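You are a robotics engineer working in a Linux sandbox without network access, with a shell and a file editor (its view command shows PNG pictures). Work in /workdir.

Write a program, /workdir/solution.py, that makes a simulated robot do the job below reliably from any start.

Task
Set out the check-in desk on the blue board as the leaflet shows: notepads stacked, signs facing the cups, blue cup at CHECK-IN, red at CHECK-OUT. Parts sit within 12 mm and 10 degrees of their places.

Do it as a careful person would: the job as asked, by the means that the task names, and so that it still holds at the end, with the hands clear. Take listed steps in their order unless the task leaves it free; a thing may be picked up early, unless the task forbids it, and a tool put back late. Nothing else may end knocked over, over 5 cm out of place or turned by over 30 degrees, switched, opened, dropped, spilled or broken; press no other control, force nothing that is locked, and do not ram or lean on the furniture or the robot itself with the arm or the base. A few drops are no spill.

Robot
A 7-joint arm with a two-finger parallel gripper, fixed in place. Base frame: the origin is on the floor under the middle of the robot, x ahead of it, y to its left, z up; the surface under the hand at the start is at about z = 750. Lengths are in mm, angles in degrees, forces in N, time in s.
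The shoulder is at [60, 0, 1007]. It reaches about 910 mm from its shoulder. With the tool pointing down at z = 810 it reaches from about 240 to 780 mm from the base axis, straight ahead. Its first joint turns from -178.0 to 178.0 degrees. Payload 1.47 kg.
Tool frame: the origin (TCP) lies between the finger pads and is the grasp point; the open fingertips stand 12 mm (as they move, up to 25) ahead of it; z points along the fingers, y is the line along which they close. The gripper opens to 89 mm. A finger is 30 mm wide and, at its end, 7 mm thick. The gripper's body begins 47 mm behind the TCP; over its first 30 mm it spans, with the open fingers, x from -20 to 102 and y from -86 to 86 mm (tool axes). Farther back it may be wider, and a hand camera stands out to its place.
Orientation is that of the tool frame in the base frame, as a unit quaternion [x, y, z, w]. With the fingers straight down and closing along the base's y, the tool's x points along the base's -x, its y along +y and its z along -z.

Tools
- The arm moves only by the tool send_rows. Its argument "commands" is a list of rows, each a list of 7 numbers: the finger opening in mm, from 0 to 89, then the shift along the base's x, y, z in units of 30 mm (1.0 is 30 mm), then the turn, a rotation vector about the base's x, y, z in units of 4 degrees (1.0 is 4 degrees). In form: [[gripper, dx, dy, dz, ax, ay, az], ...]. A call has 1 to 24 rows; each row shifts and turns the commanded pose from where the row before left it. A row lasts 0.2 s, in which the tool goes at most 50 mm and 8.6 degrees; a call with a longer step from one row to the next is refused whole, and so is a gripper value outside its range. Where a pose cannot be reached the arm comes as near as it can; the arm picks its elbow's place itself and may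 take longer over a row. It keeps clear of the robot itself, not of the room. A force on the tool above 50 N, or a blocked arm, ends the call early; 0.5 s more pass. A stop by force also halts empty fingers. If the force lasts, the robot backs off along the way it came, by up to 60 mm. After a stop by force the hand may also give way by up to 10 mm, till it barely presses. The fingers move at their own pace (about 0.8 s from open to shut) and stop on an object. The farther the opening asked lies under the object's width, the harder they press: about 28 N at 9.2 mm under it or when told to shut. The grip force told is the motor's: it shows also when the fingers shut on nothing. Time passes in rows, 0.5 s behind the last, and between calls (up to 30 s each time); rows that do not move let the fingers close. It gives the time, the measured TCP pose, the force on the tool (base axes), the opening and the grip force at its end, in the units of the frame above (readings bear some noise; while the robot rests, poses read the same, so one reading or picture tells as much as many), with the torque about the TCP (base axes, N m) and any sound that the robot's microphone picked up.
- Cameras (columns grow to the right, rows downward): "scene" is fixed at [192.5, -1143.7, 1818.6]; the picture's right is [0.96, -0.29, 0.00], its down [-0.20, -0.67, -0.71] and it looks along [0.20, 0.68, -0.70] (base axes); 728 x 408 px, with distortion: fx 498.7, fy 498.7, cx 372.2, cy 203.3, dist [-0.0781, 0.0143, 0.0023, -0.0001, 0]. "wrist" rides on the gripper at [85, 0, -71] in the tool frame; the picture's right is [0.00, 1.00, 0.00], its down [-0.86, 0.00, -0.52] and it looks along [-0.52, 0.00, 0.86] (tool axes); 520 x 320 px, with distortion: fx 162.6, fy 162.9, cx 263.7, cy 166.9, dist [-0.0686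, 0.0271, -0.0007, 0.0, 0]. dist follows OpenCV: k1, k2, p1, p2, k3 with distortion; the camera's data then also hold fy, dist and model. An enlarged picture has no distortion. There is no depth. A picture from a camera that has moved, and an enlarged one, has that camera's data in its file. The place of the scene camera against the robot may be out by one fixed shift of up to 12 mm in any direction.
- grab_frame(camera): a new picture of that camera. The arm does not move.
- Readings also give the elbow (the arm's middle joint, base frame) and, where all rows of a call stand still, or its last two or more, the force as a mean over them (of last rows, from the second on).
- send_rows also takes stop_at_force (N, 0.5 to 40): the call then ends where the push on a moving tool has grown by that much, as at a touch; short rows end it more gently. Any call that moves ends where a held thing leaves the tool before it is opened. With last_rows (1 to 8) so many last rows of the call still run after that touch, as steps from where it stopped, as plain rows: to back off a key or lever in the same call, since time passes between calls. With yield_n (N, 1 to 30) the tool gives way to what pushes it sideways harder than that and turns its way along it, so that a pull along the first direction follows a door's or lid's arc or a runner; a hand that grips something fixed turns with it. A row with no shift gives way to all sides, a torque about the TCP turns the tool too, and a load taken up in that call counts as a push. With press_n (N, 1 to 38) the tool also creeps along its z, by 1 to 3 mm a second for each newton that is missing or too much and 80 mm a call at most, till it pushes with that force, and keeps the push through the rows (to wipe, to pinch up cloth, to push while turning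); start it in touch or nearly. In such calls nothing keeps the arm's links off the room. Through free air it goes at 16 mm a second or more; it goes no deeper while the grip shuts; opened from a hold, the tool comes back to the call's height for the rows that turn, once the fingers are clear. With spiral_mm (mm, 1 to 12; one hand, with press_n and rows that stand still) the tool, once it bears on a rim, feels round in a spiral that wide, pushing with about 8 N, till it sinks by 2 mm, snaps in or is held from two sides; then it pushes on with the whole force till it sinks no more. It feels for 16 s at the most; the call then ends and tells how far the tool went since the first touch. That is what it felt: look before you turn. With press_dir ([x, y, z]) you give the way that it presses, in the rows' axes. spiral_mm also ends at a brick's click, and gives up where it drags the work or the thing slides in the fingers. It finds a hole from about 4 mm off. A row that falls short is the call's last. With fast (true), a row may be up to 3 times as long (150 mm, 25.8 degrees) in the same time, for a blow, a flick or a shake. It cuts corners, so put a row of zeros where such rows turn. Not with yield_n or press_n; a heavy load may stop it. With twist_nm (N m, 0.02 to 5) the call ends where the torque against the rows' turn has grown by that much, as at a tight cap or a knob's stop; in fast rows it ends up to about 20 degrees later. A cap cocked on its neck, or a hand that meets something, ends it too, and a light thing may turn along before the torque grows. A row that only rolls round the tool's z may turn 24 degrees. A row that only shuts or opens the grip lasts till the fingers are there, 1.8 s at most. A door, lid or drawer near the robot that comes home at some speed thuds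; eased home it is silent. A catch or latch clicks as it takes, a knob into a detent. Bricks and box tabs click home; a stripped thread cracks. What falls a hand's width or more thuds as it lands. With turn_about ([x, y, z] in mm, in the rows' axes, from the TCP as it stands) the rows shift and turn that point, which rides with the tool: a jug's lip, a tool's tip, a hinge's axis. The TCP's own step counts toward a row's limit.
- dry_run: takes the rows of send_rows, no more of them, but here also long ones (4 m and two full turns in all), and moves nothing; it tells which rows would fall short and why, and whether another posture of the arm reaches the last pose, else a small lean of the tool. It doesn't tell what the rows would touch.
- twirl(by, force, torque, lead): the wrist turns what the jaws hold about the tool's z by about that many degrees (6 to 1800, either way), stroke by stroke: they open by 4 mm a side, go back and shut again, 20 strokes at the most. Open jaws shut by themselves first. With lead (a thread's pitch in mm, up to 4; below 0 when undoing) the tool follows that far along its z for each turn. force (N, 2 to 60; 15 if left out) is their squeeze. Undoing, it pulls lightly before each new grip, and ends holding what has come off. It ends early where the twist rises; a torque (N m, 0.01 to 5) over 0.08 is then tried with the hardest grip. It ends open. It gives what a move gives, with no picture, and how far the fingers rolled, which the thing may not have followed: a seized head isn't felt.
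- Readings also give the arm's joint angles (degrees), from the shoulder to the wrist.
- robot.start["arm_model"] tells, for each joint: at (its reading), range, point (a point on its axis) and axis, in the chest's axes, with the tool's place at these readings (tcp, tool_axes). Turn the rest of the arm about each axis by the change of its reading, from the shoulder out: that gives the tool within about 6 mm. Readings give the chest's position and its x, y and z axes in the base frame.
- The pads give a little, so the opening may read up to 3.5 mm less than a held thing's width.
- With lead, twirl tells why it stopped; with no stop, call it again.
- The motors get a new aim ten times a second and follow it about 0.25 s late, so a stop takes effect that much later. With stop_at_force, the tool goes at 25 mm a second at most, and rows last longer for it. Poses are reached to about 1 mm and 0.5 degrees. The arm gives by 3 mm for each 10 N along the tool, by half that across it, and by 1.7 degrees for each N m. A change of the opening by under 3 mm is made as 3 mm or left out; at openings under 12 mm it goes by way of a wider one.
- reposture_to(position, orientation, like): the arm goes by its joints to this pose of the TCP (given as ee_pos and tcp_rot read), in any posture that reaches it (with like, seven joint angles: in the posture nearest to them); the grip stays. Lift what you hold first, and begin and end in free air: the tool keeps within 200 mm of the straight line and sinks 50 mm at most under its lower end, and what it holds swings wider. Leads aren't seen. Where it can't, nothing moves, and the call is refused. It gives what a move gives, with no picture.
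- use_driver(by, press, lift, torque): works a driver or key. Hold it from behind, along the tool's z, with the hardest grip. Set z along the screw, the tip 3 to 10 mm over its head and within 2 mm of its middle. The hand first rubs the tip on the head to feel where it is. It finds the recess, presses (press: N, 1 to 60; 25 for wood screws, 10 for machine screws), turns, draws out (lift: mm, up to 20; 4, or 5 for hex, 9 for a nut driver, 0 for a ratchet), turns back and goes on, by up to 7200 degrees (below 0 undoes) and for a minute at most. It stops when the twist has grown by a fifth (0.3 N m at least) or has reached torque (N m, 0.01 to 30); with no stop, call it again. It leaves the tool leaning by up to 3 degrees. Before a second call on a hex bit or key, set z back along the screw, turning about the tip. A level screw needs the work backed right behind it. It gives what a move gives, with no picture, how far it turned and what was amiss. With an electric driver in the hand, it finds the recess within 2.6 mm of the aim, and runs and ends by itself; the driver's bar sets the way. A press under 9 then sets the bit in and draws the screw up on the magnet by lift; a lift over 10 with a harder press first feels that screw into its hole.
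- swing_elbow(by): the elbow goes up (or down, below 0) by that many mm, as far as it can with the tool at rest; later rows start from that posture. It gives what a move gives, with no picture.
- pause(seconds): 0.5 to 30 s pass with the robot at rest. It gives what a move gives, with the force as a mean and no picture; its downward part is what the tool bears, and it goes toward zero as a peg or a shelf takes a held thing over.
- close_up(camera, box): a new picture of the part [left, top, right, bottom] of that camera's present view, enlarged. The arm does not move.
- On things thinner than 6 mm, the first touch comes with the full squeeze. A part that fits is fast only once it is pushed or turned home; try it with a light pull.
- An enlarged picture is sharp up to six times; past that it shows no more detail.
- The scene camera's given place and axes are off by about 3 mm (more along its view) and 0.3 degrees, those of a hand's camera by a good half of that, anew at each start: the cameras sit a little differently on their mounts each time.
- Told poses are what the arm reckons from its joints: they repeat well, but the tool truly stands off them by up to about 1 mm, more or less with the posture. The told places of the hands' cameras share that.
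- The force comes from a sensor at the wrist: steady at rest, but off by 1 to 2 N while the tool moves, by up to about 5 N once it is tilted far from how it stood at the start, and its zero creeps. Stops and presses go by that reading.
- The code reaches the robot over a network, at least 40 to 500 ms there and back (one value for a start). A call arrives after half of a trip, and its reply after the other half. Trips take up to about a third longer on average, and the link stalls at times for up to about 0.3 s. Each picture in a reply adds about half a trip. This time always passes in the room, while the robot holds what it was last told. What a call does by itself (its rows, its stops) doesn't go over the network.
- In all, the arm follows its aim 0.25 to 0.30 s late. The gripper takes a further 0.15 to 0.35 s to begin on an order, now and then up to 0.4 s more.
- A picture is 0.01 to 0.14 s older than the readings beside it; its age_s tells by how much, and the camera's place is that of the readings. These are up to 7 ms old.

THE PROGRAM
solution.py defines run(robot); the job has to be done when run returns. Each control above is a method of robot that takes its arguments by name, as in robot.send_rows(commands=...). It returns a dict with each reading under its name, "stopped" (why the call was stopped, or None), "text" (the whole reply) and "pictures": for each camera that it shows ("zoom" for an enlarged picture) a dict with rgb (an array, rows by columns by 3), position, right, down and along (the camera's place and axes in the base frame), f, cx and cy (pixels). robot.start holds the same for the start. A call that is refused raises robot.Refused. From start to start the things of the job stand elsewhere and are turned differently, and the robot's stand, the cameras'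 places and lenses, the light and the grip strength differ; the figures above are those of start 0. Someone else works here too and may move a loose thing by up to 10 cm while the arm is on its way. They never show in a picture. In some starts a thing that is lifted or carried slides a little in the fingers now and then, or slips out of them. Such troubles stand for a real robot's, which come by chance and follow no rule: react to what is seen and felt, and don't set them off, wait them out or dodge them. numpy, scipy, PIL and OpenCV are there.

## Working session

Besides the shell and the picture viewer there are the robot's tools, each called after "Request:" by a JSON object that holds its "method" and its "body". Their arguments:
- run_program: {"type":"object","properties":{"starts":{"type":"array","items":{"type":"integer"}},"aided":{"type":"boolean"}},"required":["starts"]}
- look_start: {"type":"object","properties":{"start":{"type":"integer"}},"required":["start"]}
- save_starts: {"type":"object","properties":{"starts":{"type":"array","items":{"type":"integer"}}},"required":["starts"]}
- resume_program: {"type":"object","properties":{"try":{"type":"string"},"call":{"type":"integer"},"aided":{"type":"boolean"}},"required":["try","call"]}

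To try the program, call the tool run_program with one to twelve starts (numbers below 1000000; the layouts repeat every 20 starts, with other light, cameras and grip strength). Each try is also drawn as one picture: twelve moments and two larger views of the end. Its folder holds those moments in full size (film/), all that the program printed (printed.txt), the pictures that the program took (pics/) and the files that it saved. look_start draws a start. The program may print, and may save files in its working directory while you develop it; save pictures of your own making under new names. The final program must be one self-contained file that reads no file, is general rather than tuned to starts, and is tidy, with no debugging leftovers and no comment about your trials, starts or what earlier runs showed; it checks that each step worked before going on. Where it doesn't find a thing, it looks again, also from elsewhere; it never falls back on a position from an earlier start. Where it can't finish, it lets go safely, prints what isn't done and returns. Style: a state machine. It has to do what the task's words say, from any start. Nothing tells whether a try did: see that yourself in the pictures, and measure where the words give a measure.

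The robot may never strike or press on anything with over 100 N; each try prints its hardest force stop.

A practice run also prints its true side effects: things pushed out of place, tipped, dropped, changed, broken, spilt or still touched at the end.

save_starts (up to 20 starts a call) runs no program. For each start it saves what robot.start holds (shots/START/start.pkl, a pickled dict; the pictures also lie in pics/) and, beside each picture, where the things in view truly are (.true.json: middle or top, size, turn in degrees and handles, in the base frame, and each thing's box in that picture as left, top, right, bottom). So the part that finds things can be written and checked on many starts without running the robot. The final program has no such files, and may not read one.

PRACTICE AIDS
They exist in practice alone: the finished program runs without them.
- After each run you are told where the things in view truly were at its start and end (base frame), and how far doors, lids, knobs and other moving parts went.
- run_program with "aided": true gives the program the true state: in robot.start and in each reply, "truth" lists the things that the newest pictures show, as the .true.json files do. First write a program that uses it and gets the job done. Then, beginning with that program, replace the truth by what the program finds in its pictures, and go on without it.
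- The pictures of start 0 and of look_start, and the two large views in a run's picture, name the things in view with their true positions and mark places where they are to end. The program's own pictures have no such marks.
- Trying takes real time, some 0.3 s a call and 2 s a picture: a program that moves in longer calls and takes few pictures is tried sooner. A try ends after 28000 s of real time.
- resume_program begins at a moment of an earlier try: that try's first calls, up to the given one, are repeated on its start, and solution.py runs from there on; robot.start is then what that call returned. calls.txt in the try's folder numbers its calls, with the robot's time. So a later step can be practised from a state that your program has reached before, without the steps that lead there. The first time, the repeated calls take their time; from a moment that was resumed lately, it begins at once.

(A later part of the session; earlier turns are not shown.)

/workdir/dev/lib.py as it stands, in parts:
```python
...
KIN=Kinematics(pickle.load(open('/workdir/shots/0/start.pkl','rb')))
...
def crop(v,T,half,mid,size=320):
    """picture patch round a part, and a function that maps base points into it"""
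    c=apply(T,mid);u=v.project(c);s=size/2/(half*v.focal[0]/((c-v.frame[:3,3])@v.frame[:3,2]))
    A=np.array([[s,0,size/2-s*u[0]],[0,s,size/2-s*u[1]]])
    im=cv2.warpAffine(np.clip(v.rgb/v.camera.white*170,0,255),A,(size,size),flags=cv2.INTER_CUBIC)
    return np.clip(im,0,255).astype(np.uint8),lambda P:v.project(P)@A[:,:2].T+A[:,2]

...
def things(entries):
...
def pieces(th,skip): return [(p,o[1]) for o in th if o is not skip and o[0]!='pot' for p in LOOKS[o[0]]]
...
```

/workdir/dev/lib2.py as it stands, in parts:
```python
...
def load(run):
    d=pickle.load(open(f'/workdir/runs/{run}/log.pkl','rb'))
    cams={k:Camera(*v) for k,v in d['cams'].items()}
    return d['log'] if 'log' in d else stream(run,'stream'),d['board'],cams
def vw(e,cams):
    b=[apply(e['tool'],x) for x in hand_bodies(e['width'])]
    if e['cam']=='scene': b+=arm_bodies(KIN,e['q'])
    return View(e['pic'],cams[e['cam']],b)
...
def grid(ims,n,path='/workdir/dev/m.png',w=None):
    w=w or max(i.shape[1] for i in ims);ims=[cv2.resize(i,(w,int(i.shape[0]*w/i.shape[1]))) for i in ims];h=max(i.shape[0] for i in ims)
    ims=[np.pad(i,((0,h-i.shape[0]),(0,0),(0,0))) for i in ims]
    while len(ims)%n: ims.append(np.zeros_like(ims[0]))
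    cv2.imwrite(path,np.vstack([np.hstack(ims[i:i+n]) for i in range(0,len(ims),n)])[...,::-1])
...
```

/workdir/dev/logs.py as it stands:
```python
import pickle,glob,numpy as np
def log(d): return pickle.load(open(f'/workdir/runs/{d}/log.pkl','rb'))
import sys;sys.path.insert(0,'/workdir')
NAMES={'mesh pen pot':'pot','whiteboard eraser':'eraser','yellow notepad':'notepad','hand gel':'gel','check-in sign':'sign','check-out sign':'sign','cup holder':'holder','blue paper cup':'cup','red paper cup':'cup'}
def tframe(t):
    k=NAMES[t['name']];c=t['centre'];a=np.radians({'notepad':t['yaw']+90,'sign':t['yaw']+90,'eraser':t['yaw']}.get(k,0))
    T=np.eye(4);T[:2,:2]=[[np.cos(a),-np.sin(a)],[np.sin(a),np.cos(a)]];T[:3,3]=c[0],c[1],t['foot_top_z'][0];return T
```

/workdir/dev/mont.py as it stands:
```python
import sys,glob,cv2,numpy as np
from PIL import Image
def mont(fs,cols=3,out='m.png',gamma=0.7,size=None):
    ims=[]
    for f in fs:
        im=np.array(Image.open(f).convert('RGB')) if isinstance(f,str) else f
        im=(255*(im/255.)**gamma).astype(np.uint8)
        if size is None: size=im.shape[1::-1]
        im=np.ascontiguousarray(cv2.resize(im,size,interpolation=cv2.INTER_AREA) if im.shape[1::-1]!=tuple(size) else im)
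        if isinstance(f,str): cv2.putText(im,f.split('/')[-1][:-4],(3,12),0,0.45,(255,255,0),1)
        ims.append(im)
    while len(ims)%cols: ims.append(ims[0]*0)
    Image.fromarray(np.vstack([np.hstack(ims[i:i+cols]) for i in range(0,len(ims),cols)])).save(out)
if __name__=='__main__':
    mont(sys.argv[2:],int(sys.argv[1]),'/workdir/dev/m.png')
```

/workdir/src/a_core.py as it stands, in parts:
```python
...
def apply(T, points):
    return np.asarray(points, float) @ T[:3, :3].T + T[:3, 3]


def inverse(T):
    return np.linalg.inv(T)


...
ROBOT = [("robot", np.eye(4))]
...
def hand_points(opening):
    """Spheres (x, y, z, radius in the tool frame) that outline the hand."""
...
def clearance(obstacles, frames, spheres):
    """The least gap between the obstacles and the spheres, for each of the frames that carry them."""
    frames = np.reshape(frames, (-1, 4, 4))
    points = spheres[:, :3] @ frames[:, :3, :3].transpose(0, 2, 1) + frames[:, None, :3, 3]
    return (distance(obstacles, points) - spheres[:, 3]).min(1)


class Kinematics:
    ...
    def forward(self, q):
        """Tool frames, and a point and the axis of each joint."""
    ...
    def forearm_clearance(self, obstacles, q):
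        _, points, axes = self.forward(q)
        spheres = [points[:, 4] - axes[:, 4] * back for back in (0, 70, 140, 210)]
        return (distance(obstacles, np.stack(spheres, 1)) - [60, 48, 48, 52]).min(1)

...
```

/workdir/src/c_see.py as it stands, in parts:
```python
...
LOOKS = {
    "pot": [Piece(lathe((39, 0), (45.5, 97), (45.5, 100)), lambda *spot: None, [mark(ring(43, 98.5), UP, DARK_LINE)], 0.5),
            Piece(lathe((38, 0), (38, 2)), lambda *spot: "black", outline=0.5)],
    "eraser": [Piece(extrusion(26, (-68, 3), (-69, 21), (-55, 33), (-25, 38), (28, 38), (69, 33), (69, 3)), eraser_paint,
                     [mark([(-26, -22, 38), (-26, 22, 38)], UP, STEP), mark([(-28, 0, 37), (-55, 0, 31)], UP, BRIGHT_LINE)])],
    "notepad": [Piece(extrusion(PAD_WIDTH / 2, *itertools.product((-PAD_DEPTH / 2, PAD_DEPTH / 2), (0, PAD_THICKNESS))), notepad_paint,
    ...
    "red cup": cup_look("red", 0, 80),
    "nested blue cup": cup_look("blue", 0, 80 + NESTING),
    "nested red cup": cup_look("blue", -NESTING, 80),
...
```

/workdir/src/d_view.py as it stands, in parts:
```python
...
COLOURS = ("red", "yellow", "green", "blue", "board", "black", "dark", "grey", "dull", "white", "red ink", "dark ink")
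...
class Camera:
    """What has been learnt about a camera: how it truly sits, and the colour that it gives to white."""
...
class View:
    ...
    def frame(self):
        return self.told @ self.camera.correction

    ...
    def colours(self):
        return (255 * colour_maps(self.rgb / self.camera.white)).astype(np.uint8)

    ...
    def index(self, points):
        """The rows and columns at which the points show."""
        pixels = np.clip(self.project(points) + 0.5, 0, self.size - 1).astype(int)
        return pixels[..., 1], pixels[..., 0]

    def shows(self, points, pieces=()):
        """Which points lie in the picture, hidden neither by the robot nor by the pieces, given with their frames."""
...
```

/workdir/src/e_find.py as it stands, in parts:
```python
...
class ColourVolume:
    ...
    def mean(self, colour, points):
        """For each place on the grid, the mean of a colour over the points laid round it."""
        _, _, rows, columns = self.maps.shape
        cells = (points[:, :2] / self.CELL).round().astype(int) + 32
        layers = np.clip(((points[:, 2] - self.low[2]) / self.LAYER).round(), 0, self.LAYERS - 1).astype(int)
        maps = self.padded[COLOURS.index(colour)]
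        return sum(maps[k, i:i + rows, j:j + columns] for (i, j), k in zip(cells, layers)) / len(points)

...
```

```bash
cd /workdir && cut -c1-300 runs/017_start71/printed.txt
```

```text
[441.5 -27.3 855.6] [-59.5  -3.2  34.6 172.4 138.2  71.9 -78.7] 6.0 [98.9, -7.9, 1302.0]
stopped: stopped in row 3: the arm was blocked (arm near the robot's body); the commanded pose is now the measured one [441.3, -24.6, 856.0] [ 0.5  0.2 -0.7]
stopped in row 3: the arm was blocked (arm near the robot's body); the commanded pose is now the measured one [441.3 -24.6 856. ] [-58.8  -3.6  34.9 172.7 139.2  71.9 -78.6]
stopped: stopped in row 2: the arm was blocked (arm near the robot's body); the commanded pose is now the measured one [441.5, -24.4, 856.0] [ 0.3  0.  -1.2]
stopped in row 2: the arm was blocked (arm near the robot's body); the commanded pose is now the measured one [441.5 -24.4 856. ] [-58.6  -3.5  34.8 172.6 139.3  71.9 -78.6]
stopped: stopped in row 2: the arm was blocked (arm near the robot's body); the commanded pose is now the measured one [441.7, -24.2, 856.0] [ 0.4 -0.1 -0.8]
stopped in row 2: the arm was blocked (arm near the robot's body); the commanded pose is now the measured one [441.7 -24.2 856. ] [-58.4  -3.5  34.7 172.6 139.4  71.8 -78.6]
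stopped: stopped in row 2: the arm was blocked (arm near the robot's body); the commanded pose is now the measured one [441.8, -24.1, 856.1] [ 0.6  0.1 -0.9]
stopped in row 2: the arm was blocked (arm near the robot's body); the commanded pose is now the measured one [441.8 -24.1 856.1] [-58.3  -3.5  34.6 172.6 139.4  71.8 -78.6]
stopped: stopped in row 2: the arm was blocked (arm near the robot's body); the commanded pose is now the measured one [441.9, -23.7, 856.1] [ 0.6  0.2 -1. ]
stopped in row 2: the arm was blocked (arm near the robot's body); the commanded pose is now the measured one [441.9 -23.7 856.1] [-58.1  -3.5  34.5 172.6 139.5  71.8 -78.6]
  at [439.8  -1.6 820. ] err [0.4 0.8 0.7] [-0.1 -0.1  0. ] F [ 0.8 -0.1 -0.4] w 6.0 q [-57  12  33 171 141  75 -92]
None [440.2  -0.8 820.7] [-57.2  11.6  33.1 170.6 141.3  74.8 -92.3]
                                                                                                                                                                                                                                                                                                            
```

```bash
cd /workdir/dev && cat > t22.py <<'E'
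from lib import *
import re
Q=[]
for f in glob.glob('/workdir/runs/01[2345]_*/printed.txt'):
    for m in re.finditer(r'  at \[([^\]]*)\].* q \[([^\]]*)\]',open(f).read()): Q.append([float(x) for x in m.group(2).split()])
Q=np.unique(np.array(Q),axis=0);Q=np.vstack([[-58.4,-3.5,34.7,172.6,139.4,71.8,-78.6],Q])
T,P,A=KIN.forward(Q);f=KIN.forearm_clearance(ROBOT,Q);h=clearance(ROBOT,T,hand_points(6));ws=np.linalg.norm(P[:,4]-KIN.shoulder,axis=1)
for i in [0]+list(np.argsort(f)[:45:2]): print(Q[i],T[i,:3,3].round(),round(f[i]),round(h[i]),round(ws[i]))
E
python3 t22.py
```

```text
[-58.4  -3.5  34.7 172.6 139.4  71.8 -78.6] [442. -24. 856.] 49 47 177
[   6.  -51.  -26.  179. -119.   33. -172.] [384. -99. 922.] 3 21 144
[  34.  -35.  -46.  177. -152.   63.   49.] [434. -99. 922.] 13 36 155
[  29.  -46.  -43.  175. -139.   53.   29.] [ 431. -105.  945.] 19 44 165
[-34. -22.  25. 175. 144.  54. -62.] [432.   3. 876.] 24 36 165
[ 24. -31.  14. 174.   3.  26.  27.] [300. 149. 828.] 24 120 170
[ 35. -34.  -4. 174.  -6.  28.   7.] [302. 151. 841.] 24 117 170
[ 23. -29.  14. 174.   3.  24.  27.] [303. 147. 822.] 24 121 170
[  28.  -24.  -37.  175. -148.   56.   54.] [424. -98. 878.] 24 36 165
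[-45. -29.  26. 174. 133.  35. -50.] [ 389. -103.  858.] 25 37 170
[  39.  -31.  -52.  175. -150.   60.   46.] [ 432. -101.  890.] 25 41 165
[  5. -43.   4. 174. -11.  46.  76.] [300.   2. 851.] 26 106 170
[  39.  -27.  -50.  175. -150.   60.   50.] [429. -97. 879.] 26 39 165
[-55. -26.  32. 174. 148.  59. -63.] [ 441. -103.  915.] 27 46 170
[  40.  -25.  -51.  175. -150.   61.   52.] [ 426. -101.  872.] 28 38 165
[  41.  -24.  -50.  175. -149.   62.   52.] [428. -97. 873.] 28 39 165
[  42.  -25.  -52.  175. -150.   62.   51.] [429. -97. 873.] 28 39 165
[  39.  -23.  -49.  175. -150.   61.   53.] [ 425. -101.  869.] 28 37 165
[  46.  -28.  -57.  175. -150.   64.   48.] [431. -97. 877.] 29 42 165
[-18. -19.   5. 174. 144.  50. -68.] [432.  -7. 872.] 29 35 170
[ 22. -34.  13. 173.  14.  29.  -6.] [306. 149. 843.] 29 121 175
[ 22. -34.  13. 173.  15.  29. -10.] [306. 150. 843.] 29 121 175
[  45.  -17.  -56.  176. -148.   54.   50.] [385. -91. 807.] 29 19 160
[  46.  -18.  -58.  176. -147.   55.   49.] [384. -97. 808.] 29 21 160
```

```bash
cd /workdir && for s in 70 71 77; do echo == $s; awk '/^STATE APPROACH blue cup/{f=1} /^STATE APPROACH red cup/{f=0} f' runs/015_start$s/printed.txt | grep -v 'repo\|found.*\(sign\|holder\)' | awk '!/^  at/ || p {print} {p=/^STATE (CARRY|RECOVER)/}' | cut -c1-200; done
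```

```text
== 70
STATE APPROACH blue cup 424.5
  plan 64 320 (4.1, 1.5, 84, [0.18, -0.1, -0.98], [-1.0, 0.0, 83.0], [10.0, 35.0, -2.0, 82.0, -8.0, 54.0, 42.0], [303.0, 50.0, 760.0])
  grip 84 -> 84.1 0.1 F [0.7 0.1 0.4] [-0.01, 0.11, -0.02] [302.0, -248.8, 848.7]
  confirm blue cup [724.   71.9 751.2] 0.65 0.9 1.71 [1.5 0. ] APPROACH ERR [-1.  -1.1  1.2  0. ]
STATE TAKE blue cup 435.2
  confirm blue cup [723.8  72.4 751.2] 0.69 0.88 1.13 [0.5 0. ] TAKE ERR [-1.2 -0.6  1.2  0. ]
  grip 62 -> 71.9 0.6 F [0.8 0.1 0.3] [-0.01, 0.13, -0.01] [722.2, 72.8, 832.8]
STATE CARRY blue cup 443.7
stopped: stopped in row 1: the held thing left the tool; the commanded pose is now the measured one [723.1, 72.5, 838.8] [0.6 0.4 1.8]
carry: stopped in row 1: the held thing left the tool; the commanded pose is now the measured one
STATE RECOVER blue cup 444.3
  at [723.   72.9 864.4] err [ 0.   0.3 -1.1] [0. 0. 0.] F [ 0.7 -0.1  0.5] w 62.3 q [11 37 -3 84 -8 49 44]
stopped: stopped in row 7: the force on the tool changed by as much as was asked; the commanded pose now lies on the row's line, as far along as the tool got [723.2, 72.9, 836.9] [1.  0.  0.6]
  grip 84 -> 84.4 0.1 F [1.  0.1 0.6] [-0.03, 0.16, -0.01] [723.5, 72.9, 838.0]
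STATE CHOOSE blue cup 454.2
STATE SEARCH blue cup 454.2
  found? pen pot 1 (([558.9,  96.9, 756. ]), (150.0), (0.45), 1.0, (4.3), 0, True) ERR [-0.1 -1.1  0.   0. ]
  found? blue cup 1 (([723.9,  71.9, 750.6]), (-0.0), (0.55), 0.76, (4.2), 0, True) ERR [-1.1 -0.1  0.6  0. ]
  found? red cup 1 (([723.9,  71.9, 758.7]), (-0.0), (0.55), 0.02, (4.2), 0, False) ERR [-1.1 -0.1  0.7  0. ]
  fallen blue cup [((0.56), 0.75, 0), ((0.14), 0.21, 61), ((0.13), 0.2, 47), ((0.14), 0.13, 90), ((0.09), 0.21, 40), ((0.12), 0.15, 103), ((0.11), 0.14, 94), ((0.09), 0.15, 38)]
  fallen blue cup [((0.56), 0.76, 0), ((0.15), 0.21, 47), ((0.14), 0.18, 70)]
  fallen blue cup [((0.56), 0.75, 0), ((0.13), 0.22, 45), ((0.14), 0.18, 71)]
  fallen blue cup [((0.56), 0.75, 0)]
  fallen blue cup [((0.57), 0.69, 1), ((0.22), 0.4, 22), ((0.16), 0.2, 54), ((0.14), 0.19, 70), ((0.12), 0.2, 49), ((0.12), 0.14, 48), ((0.11), 0.13, 59), ((0.2), 0.07, 97)]
  fallen blue cup [((0.57), 0.69, 1), ((0.5), 0.66, 3), ((0.18), 0.2, 59)]
  fallen blue cup [((0.57), 0.69, 1), ((0.57), 0.69, 1), ((0.18), 0.2, 59)]
  fallen blue cup [((0.57), 0.7, 1)]
  found? blue cup 3 (([724. ,  71.9, 750.1]), (-1.9), (0.56), 0.76, (4.2), 0, True) ERR [-1.  -0.1  0.1  0. ]
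STATE CHOOSE blue cup 475.5
STATE APPROACH blue cup 475.5
  plan 64 320 (4.1, 1.5, 84, [0.15, 0.15, -0.98], [-0.0, -0.0, 83.0], [4.0, 35.0, -0.0, 82.0, 10.0, 54.0, -44.0], [303.0, 50.0, 760.0])
  grip 84 -> 84.4 0.1 F [0.7 0.2 0.7] [-0.04, 0.12, 0.01] [688.8, 68.3, 1020.6]
  confirm blue cup [723.9  71.4 750.7] 0.67 0.89 1.52 [0.8 0. ] APPROACH ERR [-1.1 -0.6  0.7  0. ]
STATE TAKE blue cup 491.3
  confirm blue cup [723.9  71.1 750.4] 0.63 0.87 1.11 [0.4 0. ] TAKE ERR [-1.1 -0.9  0.4  0. ]
  grip 62 -> 62.9 3.4 F [ 0.9 -0.4  2.7] [-0.01, 0.05, 0.0] [724.6, 70.6, 834.0]
STATE CARRY blue cup 499.8
  at [724.6  70.6 849. ] err [-0.4 -0.5 -0.8] [0.  0.3 0. ] F [ 0.6 -0.1  0.1] w 62.3 q [  3  39   1  84  10  48 -45]
STATE SET_DOWN blue cup 508.0
  grip 84 -> 83.5 0.1 F [ 0.6 -0.4  0.4] [0.03, 0.09, 0.02] [302.9, 49.1, 841.5]
STATE VERIFY blue cup 514.9
  confirm blue cup [303.6  50.2 760.7] 0.72 0.74 1.63 [0.8 0. ] VERIFY ERR [-0.4 -0.8  0.7  0. ]
STATE CHOOSE blue cup 514.9
== 71
STATE APPROACH blue cup 770.0
  plan 55 275 (2.2, 1.5, 84, [0.2, 0.05, -0.98], [-1.0, -0.0, 83.0], [19.0, 38.0, -1.0, 78.0, 0.0, 52.0, 3.0], [305.0, 150.0, 760.0])
  grip 84 -> 84.5 0.1 F [-0.5 -0.2 -0.5] [0.02, -0.08, -0.01] [305.3, -151.3, 849.3]
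  confirm blue cup [716.9 209.9 750.5] 0.72 0.92 1.45 [0.8 0. ] APPROACH ERR [ 0.9 -0.1  0.5  0. ]
STATE TAKE blue cup 778.2
  confirm blue cup [716.8 210.1 750.7] 0.69 0.87 1.18 [0.4 0. ] TAKE ERR [0.8 0.1 0.7 0. ]
  grip 62 -> 71.5 0.1 F [-0.6 -0.1 -0.3] [0.01, -0.11, -0.01] [716.5, 209.1, 833.3]
take: the fingers did not get the blue cup
STATE RECOVER blue cup 787.1
  grip 84 -> 83.5 0.1 F [-0.5 -0.2 -0.3] [0.03, -0.09, 0.0] [716.6, 209.1, 833.3]
STATE CHOOSE blue cup 792.0
STATE SEARCH blue cup 792.0
  found? pen pot 1 (([562.3, 197.4, 755.2]), (59.9), (0.47), 1.0, (4.4), 0, True) ERR [ 0.3 -0.6 -0.8  0. ]
  found? blue cup 1 (([717.3, 208.5, 750. ]), (0.0), (0.62), 0.75, (4.1), 0, True) ERR [ 1.3 -0.5  0.   0. ]
STATE CHOOSE blue cup 812.3
STATE APPROACH blue cup 812.3
  plan 55 275 (4.5, 1.5, 84, [0.1, 0.18, -0.98], [-0.0, -1.0, 83.0], [15.0, 41.0, -0.0, 73.0, 10.0, 58.0, -50.0], [305.0, 150.0, 760.0])
  grip 84 -> 83.5 0.0 F [-0.6 -0.5 -0.4] [0.06, -0.08, -0.02] [683.6, 199.6, 1019.7]
  confirm blue cup [717.6 208.9 750.2] 0.68 0.93 1.46 [0.5 0. ] APPROACH ERR [ 1.6 -0.1  0.2  0. ]
STATE TAKE blue cup 817.4
  confirm blue cup [717.3 209.  750.3] 0.66 0.9 1.05 [0.3 0. ] TAKE ERR [ 1.3 -0.   0.3  0. ]
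  grip 62 -> 62.4 2.3 F [-0.5 -0.4  1. ] [0.04, -0.08, -0.01] [717.3, 209.0, 833.7]
STATE CARRY blue cup 826.1
  at [717.3 209.  848.7] err [-0.3  0.  -0.3] [0. 0. 0.] F [-0.8  0.2 -0.1] w 61.9 q [ 15  44   1  76  10  51 -50]
STATE SET_DOWN blue cup 834.6
  grip 84 -> 84.5 0.1 F [-0.5 -0.2  0. ] [0.03, -0.08, -0.01] [305.3, 148.9, 841.7]
STATE VERIFY blue cup 841.9
  confirm blue cup [305.6 148.3 760.3] 0.78 0.79 1.45 [1.4 0. ] VERIFY ERR [ 0.6 -0.7  0.3  0. ]
STATE CHOOSE blue cup 841.9
== 77
STATE APPROACH blue cup 445.0
  plan 66 330 (1.8, 0.0, 84, [0.0, -0.0, -1.0], [0.0, 0.0, 83.0], [8.0, 40.0, -1.0, 71.0, 1.0, 69.0, 7.0], [304.0, 49.0, 760.0])
  grip 84 -> 84.0 0.1 F [-0.4  0.2 -0.2] [-0.04, -0.08, -0.01] [302.9, -250.0, 849.2]
  confirm blue cup [708.7  79.6 751.6] 0.68 0.66 1.37 [0.9 0. ] APPROACH ERR [ 0.7 -0.4  1.6  0. ]
STATE TAKE blue cup 454.3
  confirm blue cup [708.8  79.7 751.5] 0.68 0.63 0.99 [0.1 0. ] TAKE ERR [ 0.8 -0.3  1.5  0. ]
  grip 62 -> 63.2 0.1 F [ 0.1  0.  -0.4] [0.0, 0.02, 0.01] [708.6, 79.5, 833.8]
take: the fingers did not get the blue cup
STATE RECOVER blue cup 464.0
  grip 84 -> 84.0 0.0 F [-0.5  0.5 -0.1] [-0.06, -0.08, 0.0] [708.8, 79.6, 834.3]
STATE CHOOSE blue cup 469.1
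STATE SEARCH blue cup 469.1
  found? pen pot 1 (([558.9,  96.8, 755.4]), (57.3), (0.47), 1.0, (4.6), 0, True) ERR [-0.1 -0.2 -0.6  0. ]
  found? blue cup 1 (([708.8,  79. , 750.6]), (0.0), (0.57), 0.53, (4.1), 0, True) ERR [-0.2 -1.   0.6  0. ]
  found? red cup 1 (([708.6,  79.1, 758.9]), (0.0), (0.56), 0.03, (4.2), 0, False) ERR [-0.4 -0.9  0.9  0. ]
  fallen blue cup [((0.58), 0.54, 0), ((0.13), 0.07, 54), ((0.11), 0.08, 43), ((0.11), 0.04, 84), ((0.08), 0.05, 54), ((0.1), 0.03, 108), ((0.12), 0.02, 19), ((0.11), 0.03, 83)]
  fallen blue cup [((0.58), 0.54, 0), ((0.2), 0.11, 30), ((0.11), 0.06, 37)]
  fallen blue cup [((0.58), 0.54, 0), ((0.34), 0.23, 14), ((0.11), 0.03, 26)]
  fallen blue cup [((0.58), 0.54, 0)]
  fallen blue cup [((0.56), 0.45, 1), ((0.14), 0.08, 49), ((0.1), 0.07, 52), ((0.11), 0.05, 103), ((0.1), 0.03, 61), ((0.12), 0.02, 17), ((0.12), 0.02, 22), ((0.11), 0.02, 19)]
  fallen blue cup [((0.56), 0.46, 0), ((0.18), 0.13, 34), ((0.13), 0.04, 7)]
  fallen blue cup [((0.56), 0.46, 0), ((0.23), 0.11, 31), ((0.14), 0.05, 4)]
  fallen blue cup [((0.56), 0.46, 0)]
  found? blue cup 3 (([708.8,  79. , 750.3]), (-1.4), (0.58), 0.54, (4.1), 0, True) ERR [-0.2 -1.   0.3  0. ]
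STATE CHOOSE blue cup 491.6
STATE APPROACH blue cup 491.6
  plan 66 330 (2.5, 0.0, 84, [0.0, -0.0, -1.0], [-0.0, 0.0, 83.0], [7.0, 40.0, -0.0, 71.0, 0.0, 69.0, -37.0], [304.0, 49.0, 760.0])
  grip 84 -> 84.0 0.1 F [ 0.1  0.7 -0.3] [-0.09, -0.01, 0.0] [673.5, 74.8, 1019.7]
  confirm blue cup [709.   78.8 750.9] 0.64 0.66 1.42 [0.7 0. ] APPROACH ERR [ 0.  -1.2  0.9  0. ]
STATE TAKE blue cup 503.6
  confirm blue cup [708.5  79.4 750.6] 0.69 0.66 0.95 [0.9 0. ] TAKE ERR [-0.5 -0.6  0.6  0. ]
  grip 62 -> 62.0 7.1 F [-0.8  0.7  0.8] [-0.1, -0.17, 0.0] [708.4, 80.2, 834.4]
STATE CARRY blue cup 513.3
stopped: stopped in row 3: the held thing left the tool; the commanded pose is now the measured one [707.2, 80.2, 842.6] [-0.2  0.5 -0.6]
carry: stopped in row 3: the held thing left the tool; the commanded pose is now the measured one
STATE RECOVER blue cup 514.3
  at [707.1  79.9 868.5] err [ 0.2  0.1 -0.4] [0. 0. 0.] F [-0.3  0.6 -0.8] w 62.4 q [  7  42   0  74   0  65 -36]
stopped: stopped in row 5: the force on the tool changed by as much as was asked; the commanded pose now lies on the row's line, as far along as the tool got [708.6, 79.9, 842.1] [-0.3  0.2 -0.7]
  grip 84 -> 83.6 0.0 F [-0.3  0.1 -0.6] [-0.01, -0.06, 0.0] [708.6, 79.9, 842.1]
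STATE CHOOSE blue cup 524.5
STATE SEARCH blue cup 524.5
  found? pen pot 1 (([558.9,  96.9, 755.3]), (57.3), (0.49), 1.0, (4.6), 0, True) ERR [-0.1 -0.1 -0.7  0. ]
  found? blue cup 1 (([708.9,  79.9, 750.5]), (-1.4), (0.57), 0.53, (4.1), 0, True) ERR [-0.1 -0.1  0.5  0. ]
  found? red cup 1 (([708.8,  80. , 758.8]), (-1.4), (0.56), 0.03, (4.2), 0, False) ERR [-0.2  0.   0.8  0. ]
  fallen blue cup [((0.57), 0.54, 0), ((0.31), 0.49, 5), ((0.11), 0.04, 89), ((0.08), 0.06, 54), ((0.12), 0.03, 108), ((0.12), 0.03, 15), ((0.11), 0.02, 45), ((0.1), 0.02, 20)]
  fallen blue cup [((0.58), 0.55, 0), ((0.57), 0.53, 0), ((0.11), 0.04, 99)]
  fallen blue cup [((0.57), 0.55, 0), ((0.57), 0.54, 0), ((0.13), 0.04, 96)]
  fallen blue cup [((0.57), 0.55, 0)]
  fallen blue cup [((0.56), 0.44, 1), ((0.35), 0.42, 4), ((0.12), 0.08, 37), ((0.12), 0.07, 44), ((0.1), 0.08, 51), ((0.11), 0.06, 51), ((0.1), 0.05, 105), ((0.11), 0.04, 89)]
  fallen blue cup [((0.56), 0.45, 1), ((0.56), 0.43, 1), ((0.18), 0.1, 30)]
  fallen blue cup [((0.56), 0.45, 1), ((0.56), 0.43, 1), ((0.37), 0.2, 14)]
  fallen blue cup [((0.56), 0.45, 1)]
  found? blue cup 3 (([708.9,  79.9, 750.4]), (8.6), (0.57), 0.54, (4.1), 0, True) ERR [-0.1 -0.1  0.4  0. ]
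STATE CHOOSE blue cup 548.6
STATE APPROACH blue cup 548.6
  plan 65 325 (3.3, 0.0, 84, [-0.0, -0.0, -1.0], [0.0, 0.0, 83.0], [8.0, 40.0, -2.0, 71.0, 1.0, 69.0, 58.0], [304.0, 49.0, 760.0])
  grip 84 -> 83.6 0.0 F [-0.1  0.1 -0.3] [-0.01, -0.03, 0.0] [673.8, 74.4, 1019.1]
  confirm blue cup [709.7  79.4 751.4] 0.64 0.67 1.52 [1.3 0. ] APPROACH ERR [ 0.7 -0.6  1.4  0. ]
STATE TAKE blue cup 560.9
  confirm blue cup [709.7  79.3 751.5] 0.67 0.71 1.15 [0.2 0.1] TAKE ERR [ 0.7 -0.7  1.5  0. ]
  grip 62 -> 62.4 3.3 F [-0.4  0.   0.5] [0.01, -0.04, 0.01] [709.6, 79.3, 834.6]
STATE CARRY blue cup 570.3
  at [709.6  79.3 849.6] err [ 0.3  0.3 -0.1] [0. 0. 0.] F [-0.6  0.5 -0.8] w 62.0 q [ 8 43 -2 74  2 63 57]
STATE SET_DOWN blue cup 579.2
stopped: stopped in row 9: the held thing left the tool; the commanded pose is now the measured one [303.9, 49.0, 841.9] [-0.4  0.6  1.2]
  grip 84 -> 84.4 0.0 F [-0.4  0.5 -0.6] [-0.06, -0.08, 0.0] [303.7, 49.0, 841.9]
STATE VERIFY blue cup 586.5
  confirm blue cup [303.1  48.9 760.8] 0.72 0.84 1.1 [1.1 0. ] VERIFY ERR [ 0.1 -1.1  0.8  0. ]
STATE CHOOSE blue cup 586.5
```

```bash
cd /workdir && for d in runs/01[345]_*; do awk -v d=${d#runs/} '/^STATE TAKE .* cup/{f=1;n=$3} /^STATE (RECOVER|CARRY)/{f=0} f&&/grip 62 ->/{printf "%s %s %s %s | ", d,n,$4,$5}' $d/printed.txt; echo; done
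```

```text
013_start50 blue 62.9 2.4 | 013_start50 red 62.4 1.5 | 
013_start51 blue 62.7 4.2 | 013_start51 red 62.0 1.1 | 
013_start52 blue 62.7 4.1 | 013_start52 red 62.5 1.5 | 
013_start53 blue 62.5 2.9 | 013_start53 red 60.7 1.2 | 
013_start54 blue 62.3 2.7 | 013_start54 red 62.3 1.6 | 
013_start55 blue 63.4 3.7 | 013_start55 red 62.7 1.7 | 013_start55 red 62.4 1.4 | 
013_start56 blue 62.8 2.7 | 013_start56 red 61.6 1.3 | 
013_start57 blue 62.7 2.6 | 
013_start58 blue 63.6 3.0 | 
013_start59 blue 62.9 2.6 | 013_start59 red 62.3 0.8 | 
013_start60 blue 63.2 2.3 | 
013_start61 blue 62.4 1.9 | 013_start61 red 62.0 1.4 | 
014_start62 red 62.4 1.9 | 


014_start65 blue 62.8 3.0 | 014_start65 blue 62.4 2.0 | 014_start65 red 64.0 1.9 | 014_start65 red 62.4 1.5 | 014_start65 red 62.8 1.5 | 014_start65 red 60.8 15.0 | 014_start65 red 62.8 1.3 | 
014_start66 blue 62.8 1.9 | 


014_start69 blue 63.6 3.6 | 
015_start70 blue 71.9 0.6 | 015_start70 blue 62.9 3.4 | 015_start70 red 62.3 0.9 | 
015_start71 blue 71.5 0.1 | 015_start71 blue 62.4 2.3 | 015_start71 red 62.4 0.9 | 
015_start72 blue 63.6 2.5 | 015_start72 red 62.6 1.2 | 015_start72 red 62.6 1.6 | 
015_start73 blue 62.7 3.0 | 015_start73 red 62.1 0.8 | 
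015_start74 blue 63.3 2.0 | 015_start74 red 62.4 1.8 | 
015_start75 blue 63.2 3.7 | 015_start75 red 62.4 1.8 | 
015_start76 blue 62.8 2.8 | 015_start76 red 62.0 1.2 | 
015_start77 blue 63.2 0.1 | 015_start77 blue 62.0 7.1 | 015_start77 blue 62.4 3.3 | 015_start77 red 62.4 1.7 | 
```

```bash
cd /workdir/dev && cat > t24.py <<'E'
from cases import *
S.DBG=lambda *a:None;ims=[]
for r in sys.argv[1:]:
    L,B,cams=load(r);es=[e for e in L if e['tag'].startswith('SURVEY')][:19]+[e for e in L if e['tag']=='APPROACH blue cup'][:2];del L
    th=things(es[:19]);T=[T for k,T,t in th if k=='nested blue cup'][0];pc=LOOKS['nested blue cup'][0];print(r,{k:c.white.round() for k,c in cams.items()});n=0
    for e in es:
        v=vw(e,cams);sight=apply(inverse(T),v.frame[:3,3])-pc.spots;facing=(sight*pc.normals).sum(1)/np.linalg.norm(sight,axis=1);P=apply(T,pc.spots[facing>.3]);P=P[v.shows(P)]
        if len(P)<20: continue
        c=(v.rgb/v.camera.white)[v.index(P)];m=(c[:,2]-c[:,:2].max(1))/(c.max(1)+.08)
        print('  ',e['cam'],len(P),np.median(c,0).round(2),np.percentile(m,[10,50,90]).round(2),(v.colours[v.index(P)][:,3].mean()/255).round(2))
        if n<4: ims.append(crop(v,T,80,[0,0,40],200)[0]);n+=1
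grid(ims,4)
E
python3 t24.py 015_start77 015_start70 015_start72
```

```text
015_start77 {'wrist': array([112., 117., 120.], dtype=float32), 'scene': array([107., 112., 117.], dtype=float32)}
   wrist 73 [0.18 0.27 0.51] [0.36 0.4  0.42] 0.98
   wrist 67 [0.2  0.25 0.42] [0.25 0.33 0.36] 0.79
   wrist 67 [0.19 0.25 0.4 ] [0.27 0.33 0.37] 0.8
   wrist 47 [0.17 0.22 0.37] [0.11 0.34 0.36] 0.71
   wrist 137 [0.2  0.27 0.47] [0.29 0.36 0.38] 0.88
   scene 83 [0.23 0.28 0.42] [0.18 0.29 0.36] 0.53
   scene 83 [0.2  0.25 0.39] [0.24 0.31 0.35] 0.67
015_start70 {'wrist': array([127., 124., 119.], dtype=float32), 'scene': array([122., 117., 110.], dtype=float32)}
   wrist 107 [0.21 0.29 0.53] [0.26 0.39 0.41] 0.85
   wrist 85 [0.24 0.31 0.49] [0.23 0.32 0.36] 0.76
   wrist 85 [0.23 0.29 0.47] [0.22 0.34 0.36] 0.79
   wrist 141 [0.19 0.26 0.47] [0.29 0.36 0.39] 0.9
   scene 163 [0.21 0.28 0.49] [0.14 0.36 0.39] 0.78
   scene 163 [0.19 0.26 0.45] [0.27 0.36 0.39] 0.86
015_start72 {'wrist': array([125., 122., 126.], dtype=float32), 'scene': array([127., 116., 111.], dtype=float32)}
   wrist 136 [0.2  0.27 0.48] [0.32 0.38 0.4 ] 0.94
   wrist 81 [0.26 0.33 0.53] [0.23 0.33 0.35] 0.77
   wrist 81 [0.29 0.36 0.58] [0.26 0.32 0.34] 0.78
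   wrist 57 [0.26 0.32 0.51] [0.2  0.32 0.35] 0.72
   wrist 154 [0.2  0.28 0.51] [0.3  0.38 0.4 ] 0.92
   scene 146 [0.23 0.32 0.56] [0.2  0.4  0.44] 0.8
   scene 146 [0.22 0.3  0.54] [0.33 0.41 0.44] 0.94
```

View /workdir/dev/m.png

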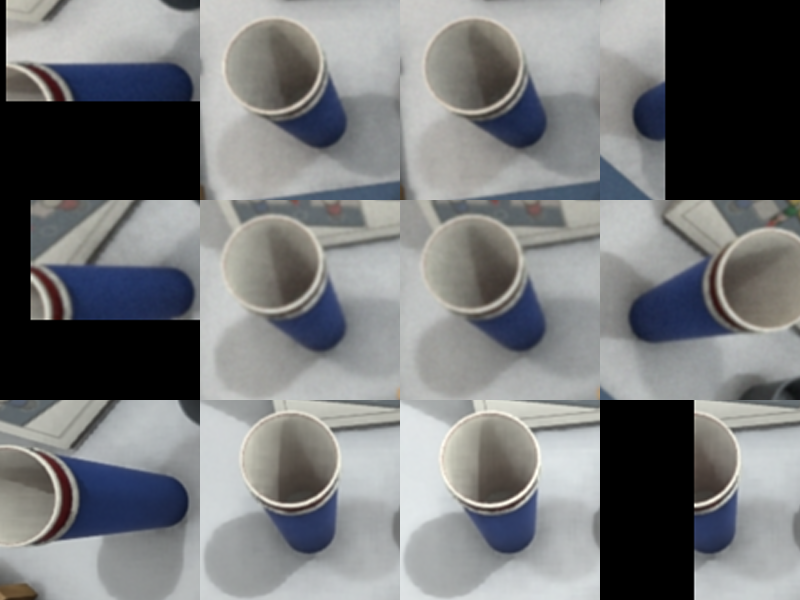

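```bash
cd /workdir/dev && cat > mk_surveys.py <<'E'
# compact cache of the surveys of logged runs
from cases import *
os.makedirs('surveys',exist_ok=True)
for d in sorted(glob.glob('/workdir/runs/*/log.pkl')):
    r=d.split('/')[3]
    if r<'013' or os.path.exists(f'surveys/{r}.pkl'): continue
    try: L,B,cams=load(r)
    except Exception as e: continue
    es=[e for e in L if e['tag'].startswith('SURVEY')][:19]
    if len(es)==19: pickle.dump(dict(es=es,B=B,cams={k:(c.correction,c.white) for k,c in cams.items()}),open(f'surveys/{r}.pkl','wb'))
E
python3 mk_surveys.py; ls surveys | wc -l; cat > t25.py <<'E'
from cases import *
S.DBG=lambda *a:None
for f in sorted(glob.glob('surveys/*.pkl')):
    D=pickle.load(open(f,'rb'));cams={k:Camera(*v) for k,v in D['cams'].items()};es=D['es'];th=things(es);views=[vw(e,cams) for e in es];row=[]
    bp=apply(D['B'],[(x,y,0) for x in range(-190,0,12) for y in range(-260,260,12)])
    def blu(v,P):
        c=(v.rgb/v.camera.white)[v.index(P)];return (c[:,2]-c[:,:2].max(1))/(c.max(1)+.08)
    b=np.concatenate([blu(v,bp[v.shows(bp)]) for v in views]);out={}
    for o in th:
        k,T,t=o
        if k=='nested blue cup':
            pc=LOOKS[k][0];m=[]
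            for v in views:
                sight=apply(inverse(T),v.frame[:3,3])-pc.spots;P=apply(T,pc.spots[(sight*pc.normals).sum(1)/np.linalg.norm(sight,axis=1)>.3]);m.append(blu(v,P[v.shows(P)]))
            m=np.concatenate(m)
        for pc in LOOKS[k]:
            for v in views:
                sight=apply(inverse(T),v.frame[:3,3])-pc.spots;fa=(sight*pc.normals).sum(1)/np.linalg.norm(sight,axis=1);P=apply(T,pc.spots)
                ok=(fa>.3)&v.shows(P,pieces(th,o)+[(p,T) for p in LOOKS[k] if p is not pc and k!='pot']);C=v.colours[v.index(P)]/255
                for c in set(pc.colours): out.setdefault((k[-7:].split()[-1],c),[]).extend(C[ok&(pc.colours==c),COLOURS.index(c)])
    print(f[-6:-4],'board',np.percentile(b,[50,95]).round(2),'cup',np.percentile(m,[20,50]).round(2),' '.join(f'{k[0][:3]}.{k[1][:3]} {np.mean(x):.2f}' for k,x in sorted(out.items()) if len(x)))
E
python3 t25.py
```

```text
25
50 board [0.17 0.19] cup [0.32 0.37] cup.blu 0.87 era.dar 0.93 era.red 0.93 gel.gre 0.79 gel.whi 0.77 hol.dul 0.96 hol.gre 0.99 not.red 0.95 not.yel 0.98 pot.bla 1.00 sig.dar 0.97 sig.red 1.00 sig.whi 0.86
51 board [0.17 0.18] cup [0.33 0.37] cup.blu 0.90 era.dar 0.92 era.red 0.94 gel.gre 0.87 gel.whi 0.79 hol.dul 0.96 hol.gre 0.96 not.red 0.78 not.yel 0.97 pot.bla 0.99 sig.dar 0.97 sig.red 1.00 sig.whi 0.88
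52 board [0.17 0.19] cup [0.31 0.36] cup.blu 0.84 era.dar 1.00 era.red 0.96 gel.gre 0.88 gel.whi 0.79 hol.dul 0.90 hol.gre 0.96 not.red 0.93 not.yel 0.96 pot.bla 1.00 sig.dar 0.92 sig.red 0.99 sig.whi 0.90
53 board [0.16 0.18] cup [0.32 0.36] cup.blu 0.86 era.dar 0.95 era.red 0.93 gel.gre 0.87 gel.whi 0.82 hol.dul 0.95 hol.gre 0.96 not.red 0.93 not.yel 0.97 pot.bla 1.00 sig.dar 0.97 sig.red 1.00 sig.whi 0.90
54 board [0.16 0.18] cup [0.32 0.35] cup.blu 0.85 era.dar 0.91 era.red 0.94 gel.gre 0.88 gel.whi 0.86 hol.dul 0.97 hol.gre 0.98 not.red 0.85 not.yel 0.97 pot.bla 1.00 sig.dar 0.96 sig.red 0.99 sig.whi 0.88
55 board [0.16 0.19] cup [0.33 0.36] cup.blu 0.91 era.dar 0.98 era.red 0.94 gel.gre 0.85 gel.whi 0.82 hol.dul 0.92 hol.gre 0.89 not.red 0.90 not.yel 0.96 pot.bla 1.00 sig.dar 0.97 sig.red 0.99 sig.whi 0.86
56 board [0.17 0.18] cup [0.32 0.36] cup.blu 0.88 era.dar 0.94 era.red 0.96 gel.gre 0.90 gel.whi 0.82 hol.dul 0.94 hol.gre 0.97 not.red 0.98 not.yel 0.97 pot.bla 1.00 sig.dar 0.97 sig.red 1.00 sig.whi 0.88
57 board [0.16 0.19] cup [0.3  0.35] cup.blu 0.82 era.dar 0.97 era.red 0.94 gel.gre 0.80 gel.whi 0.71 hol.dul 0.94 hol.gre 0.95 not.red 0.98 not.yel 0.97 pot.bla 0.98 sig.dar 0.96 sig.red 1.00 sig.whi 0.87
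58 board [0.16 0.18] cup [0.32 0.36] cup.blu 0.87 era.dar 0.96 era.red 0.95 gel.gre 0.82 gel.whi 0.81 hol.dul 0.98 hol.gre 0.97 not.red 0.84 not.yel 0.96 pot.bla 0.99 sig.dar 0.97 sig.red 1.00 sig.whi 0.87
59 board [0.17 0.19] cup [0.32 0.36] cup.blu 0.87 era.dar 0.95 era.red 0.94 gel.gre 0.82 gel.whi 0.79 hol.dul 0.97 hol.gre 0.96 not.red 0.90 not.yel 0.97 pot.bla 1.00 sig.dar 0.97 sig.red 1.00 sig.whi 0.84
60 board [0.16 0.19] cup [0.32 0.35] cup.blu 0.86 era.dar 0.99 era.red 0.96 gel.gre 0.81 gel.whi 0.83 hol.dul 0.97 hol.gre 0.88 not.red 0.97 not.yel 0.96 pot.bla 1.00 sig.dar 0.96 sig.red 0.99 sig.whi 0.87
61 board [0.16 0.18] cup [0.32 0.36] cup.blu 0.86 era.dar 0.93 era.red 0.97 gel.gre 0.84 gel.whi 0.80 hol.dul 0.97 hol.gre 0.98 not.red 0.90 not.yel 0.96 pot.bla 1.00 sig.dar 0.96 sig.red 1.00 sig.whi 0.87
62 board [0.16 0.18] cup [0.3  0.35] cup.blu 0.82 era.dar 0.93 era.red 0.92 gel.gre 0.73 gel.whi 0.73 hol.dul 0.96 hol.gre 0.96 not.red 0.88 not.yel 0.97 pot.bla 0.99 sig.dar 0.97 sig.red 0.99 sig.whi 0.86
63 board [0.17 0.19] cup [0.33 0.37] cup.blu 0.88 era.dar 0.95 era.red 0.95 gel.gre 0.84 gel.whi 0.80 hol.dul 0.94 hol.gre 0.92 not.red 0.92 not.yel 0.96 pot.bla 0.99 sig.dar 0.96 sig.red 0.99 sig.whi 0.86
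65 board [0.17 0.18] cup [0.32 0.36] cup.blu 0.85 era.dar 0.99 era.red 0.95 gel.gre 0.82 gel.whi 0.83 hol.dul 0.96 hol.gre 0.98 not.red 0.98 not.yel 0.96 pot.bla 1.00 sig.dar 0.96 sig.red 0.97 sig.whi 0.85
66 board [0.17 0.19] cup [0.33 0.36] cup.blu 0.90 era.dar 0.97 era.red 0.93 gel.gre 0.84 gel.whi 0.77 hol.dul 0.95 hol.gre 0.98 not.red 0.97 not.yel 0.97 pot.bla 1.00 sig.dar 0.95 sig.red 0.99 sig.whi 0.85
69 board [0.17 0.19] cup [0.31 0.36] cup.blu 0.83 era.dar 0.98 era.red 0.93 gel.gre 0.81 gel.whi 0.81 hol.dul 0.94 hol.gre 0.98 not.red 0.92 not.yel 0.95 pot.bla 0.98 sig.dar 0.96 sig.red 1.00 sig.whi 0.87
70 board [0.16 0.18] cup [0.3  0.35] cup.blu 0.82 era.dar 0.94 era.red 0.95 gel.gre 0.82 gel.whi 0.82 hol.dul 0.95 hol.gre 0.99 not.red 0.94 not.yel 0.96 pot.bla 1.00 sig.dar 0.97 sig.red 0.97 sig.whi 0.86
71 board [0.16 0.19] cup [0.31 0.36] cup.blu 0.87 era.dar 0.86 era.red 0.95 gel.gre 0.79 gel.whi 0.75 hol.dul 0.97 hol.gre 0.97 not.red 0.82 not.yel 0.97 pot.bla 0.99 sig.dar 0.97 sig.red 1.00 sig.whi 0.89
72 board [0.17 0.22] cup [0.3  0.35] cup.blu 0.84 era.dar 0.99 era.red 0.95 gel.gre 0.82 gel.whi 0.71 hol.dul 0.89 hol.gre 0.98 not.red 0.93 not.yel 0.97 pot.bla 1.00 sig.dar 0.93 sig.red 1.00 sig.whi 0.90
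73 board [0.16 0.18] cup [0.31 0.35] cup.blu 0.84 era.dar 0.98 era.red 0.96 gel.gre 0.89 gel.whi 0.88 hol.dul 0.93 hol.gre 0.95 not.red 0.94 not.yel 0.97 pot.bla 1.00 sig.dar 0.96 sig.red 1.00 sig.whi 0.88
74 board [0.17 0.19] cup [0.33 0.37] cup.blu 0.91 era.dar 0.93 era.red 0.95 gel.gre 0.89 gel.whi 0.80 hol.dul 0.94 hol.gre 0.91 not.red 0.88 not.yel 0.97 pot.bla 1.00 sig.dar 0.97 sig.red 1.00 sig.whi 0.86
75 board [0.17 0.18] cup [0.31 0.35] cup.blu 0.85 era.dar 0.93 era.red 0.95 gel.gre 0.76 gel.whi 0.73 hol.dul 0.96 hol.gre 0.91 not.red 0.85 not.yel 0.97 pot.bla 0.98 sig.dar 0.97 sig.red 1.00 sig.whi 0.85
76 board [0.16 0.17] cup [0.3  0.34] cup.blu 0.81 era.dar 0.96 era.red 0.94 gel.gre 0.82 gel.whi 0.76 hol.dul 0.95 hol.gre 0.97 not.red 0.95 not.yel 0.97 pot.bla 0.99 sig.dar 0.97 sig.red 0.99 sig.whi 0.87
77 board [0.17 0.19] cup [0.29 0.35] cup.blu 0.80 era.dar 0.95 era.red 0.94 gel.gre 0.77 gel.whi 0.72 hol.dul 0.97 hol.gre 0.99 not.red 0.99 not.yel 0.96 pot.bla 0.98 sig.dar 0.96 sig.red 0.99 sig.whi 0.87
```

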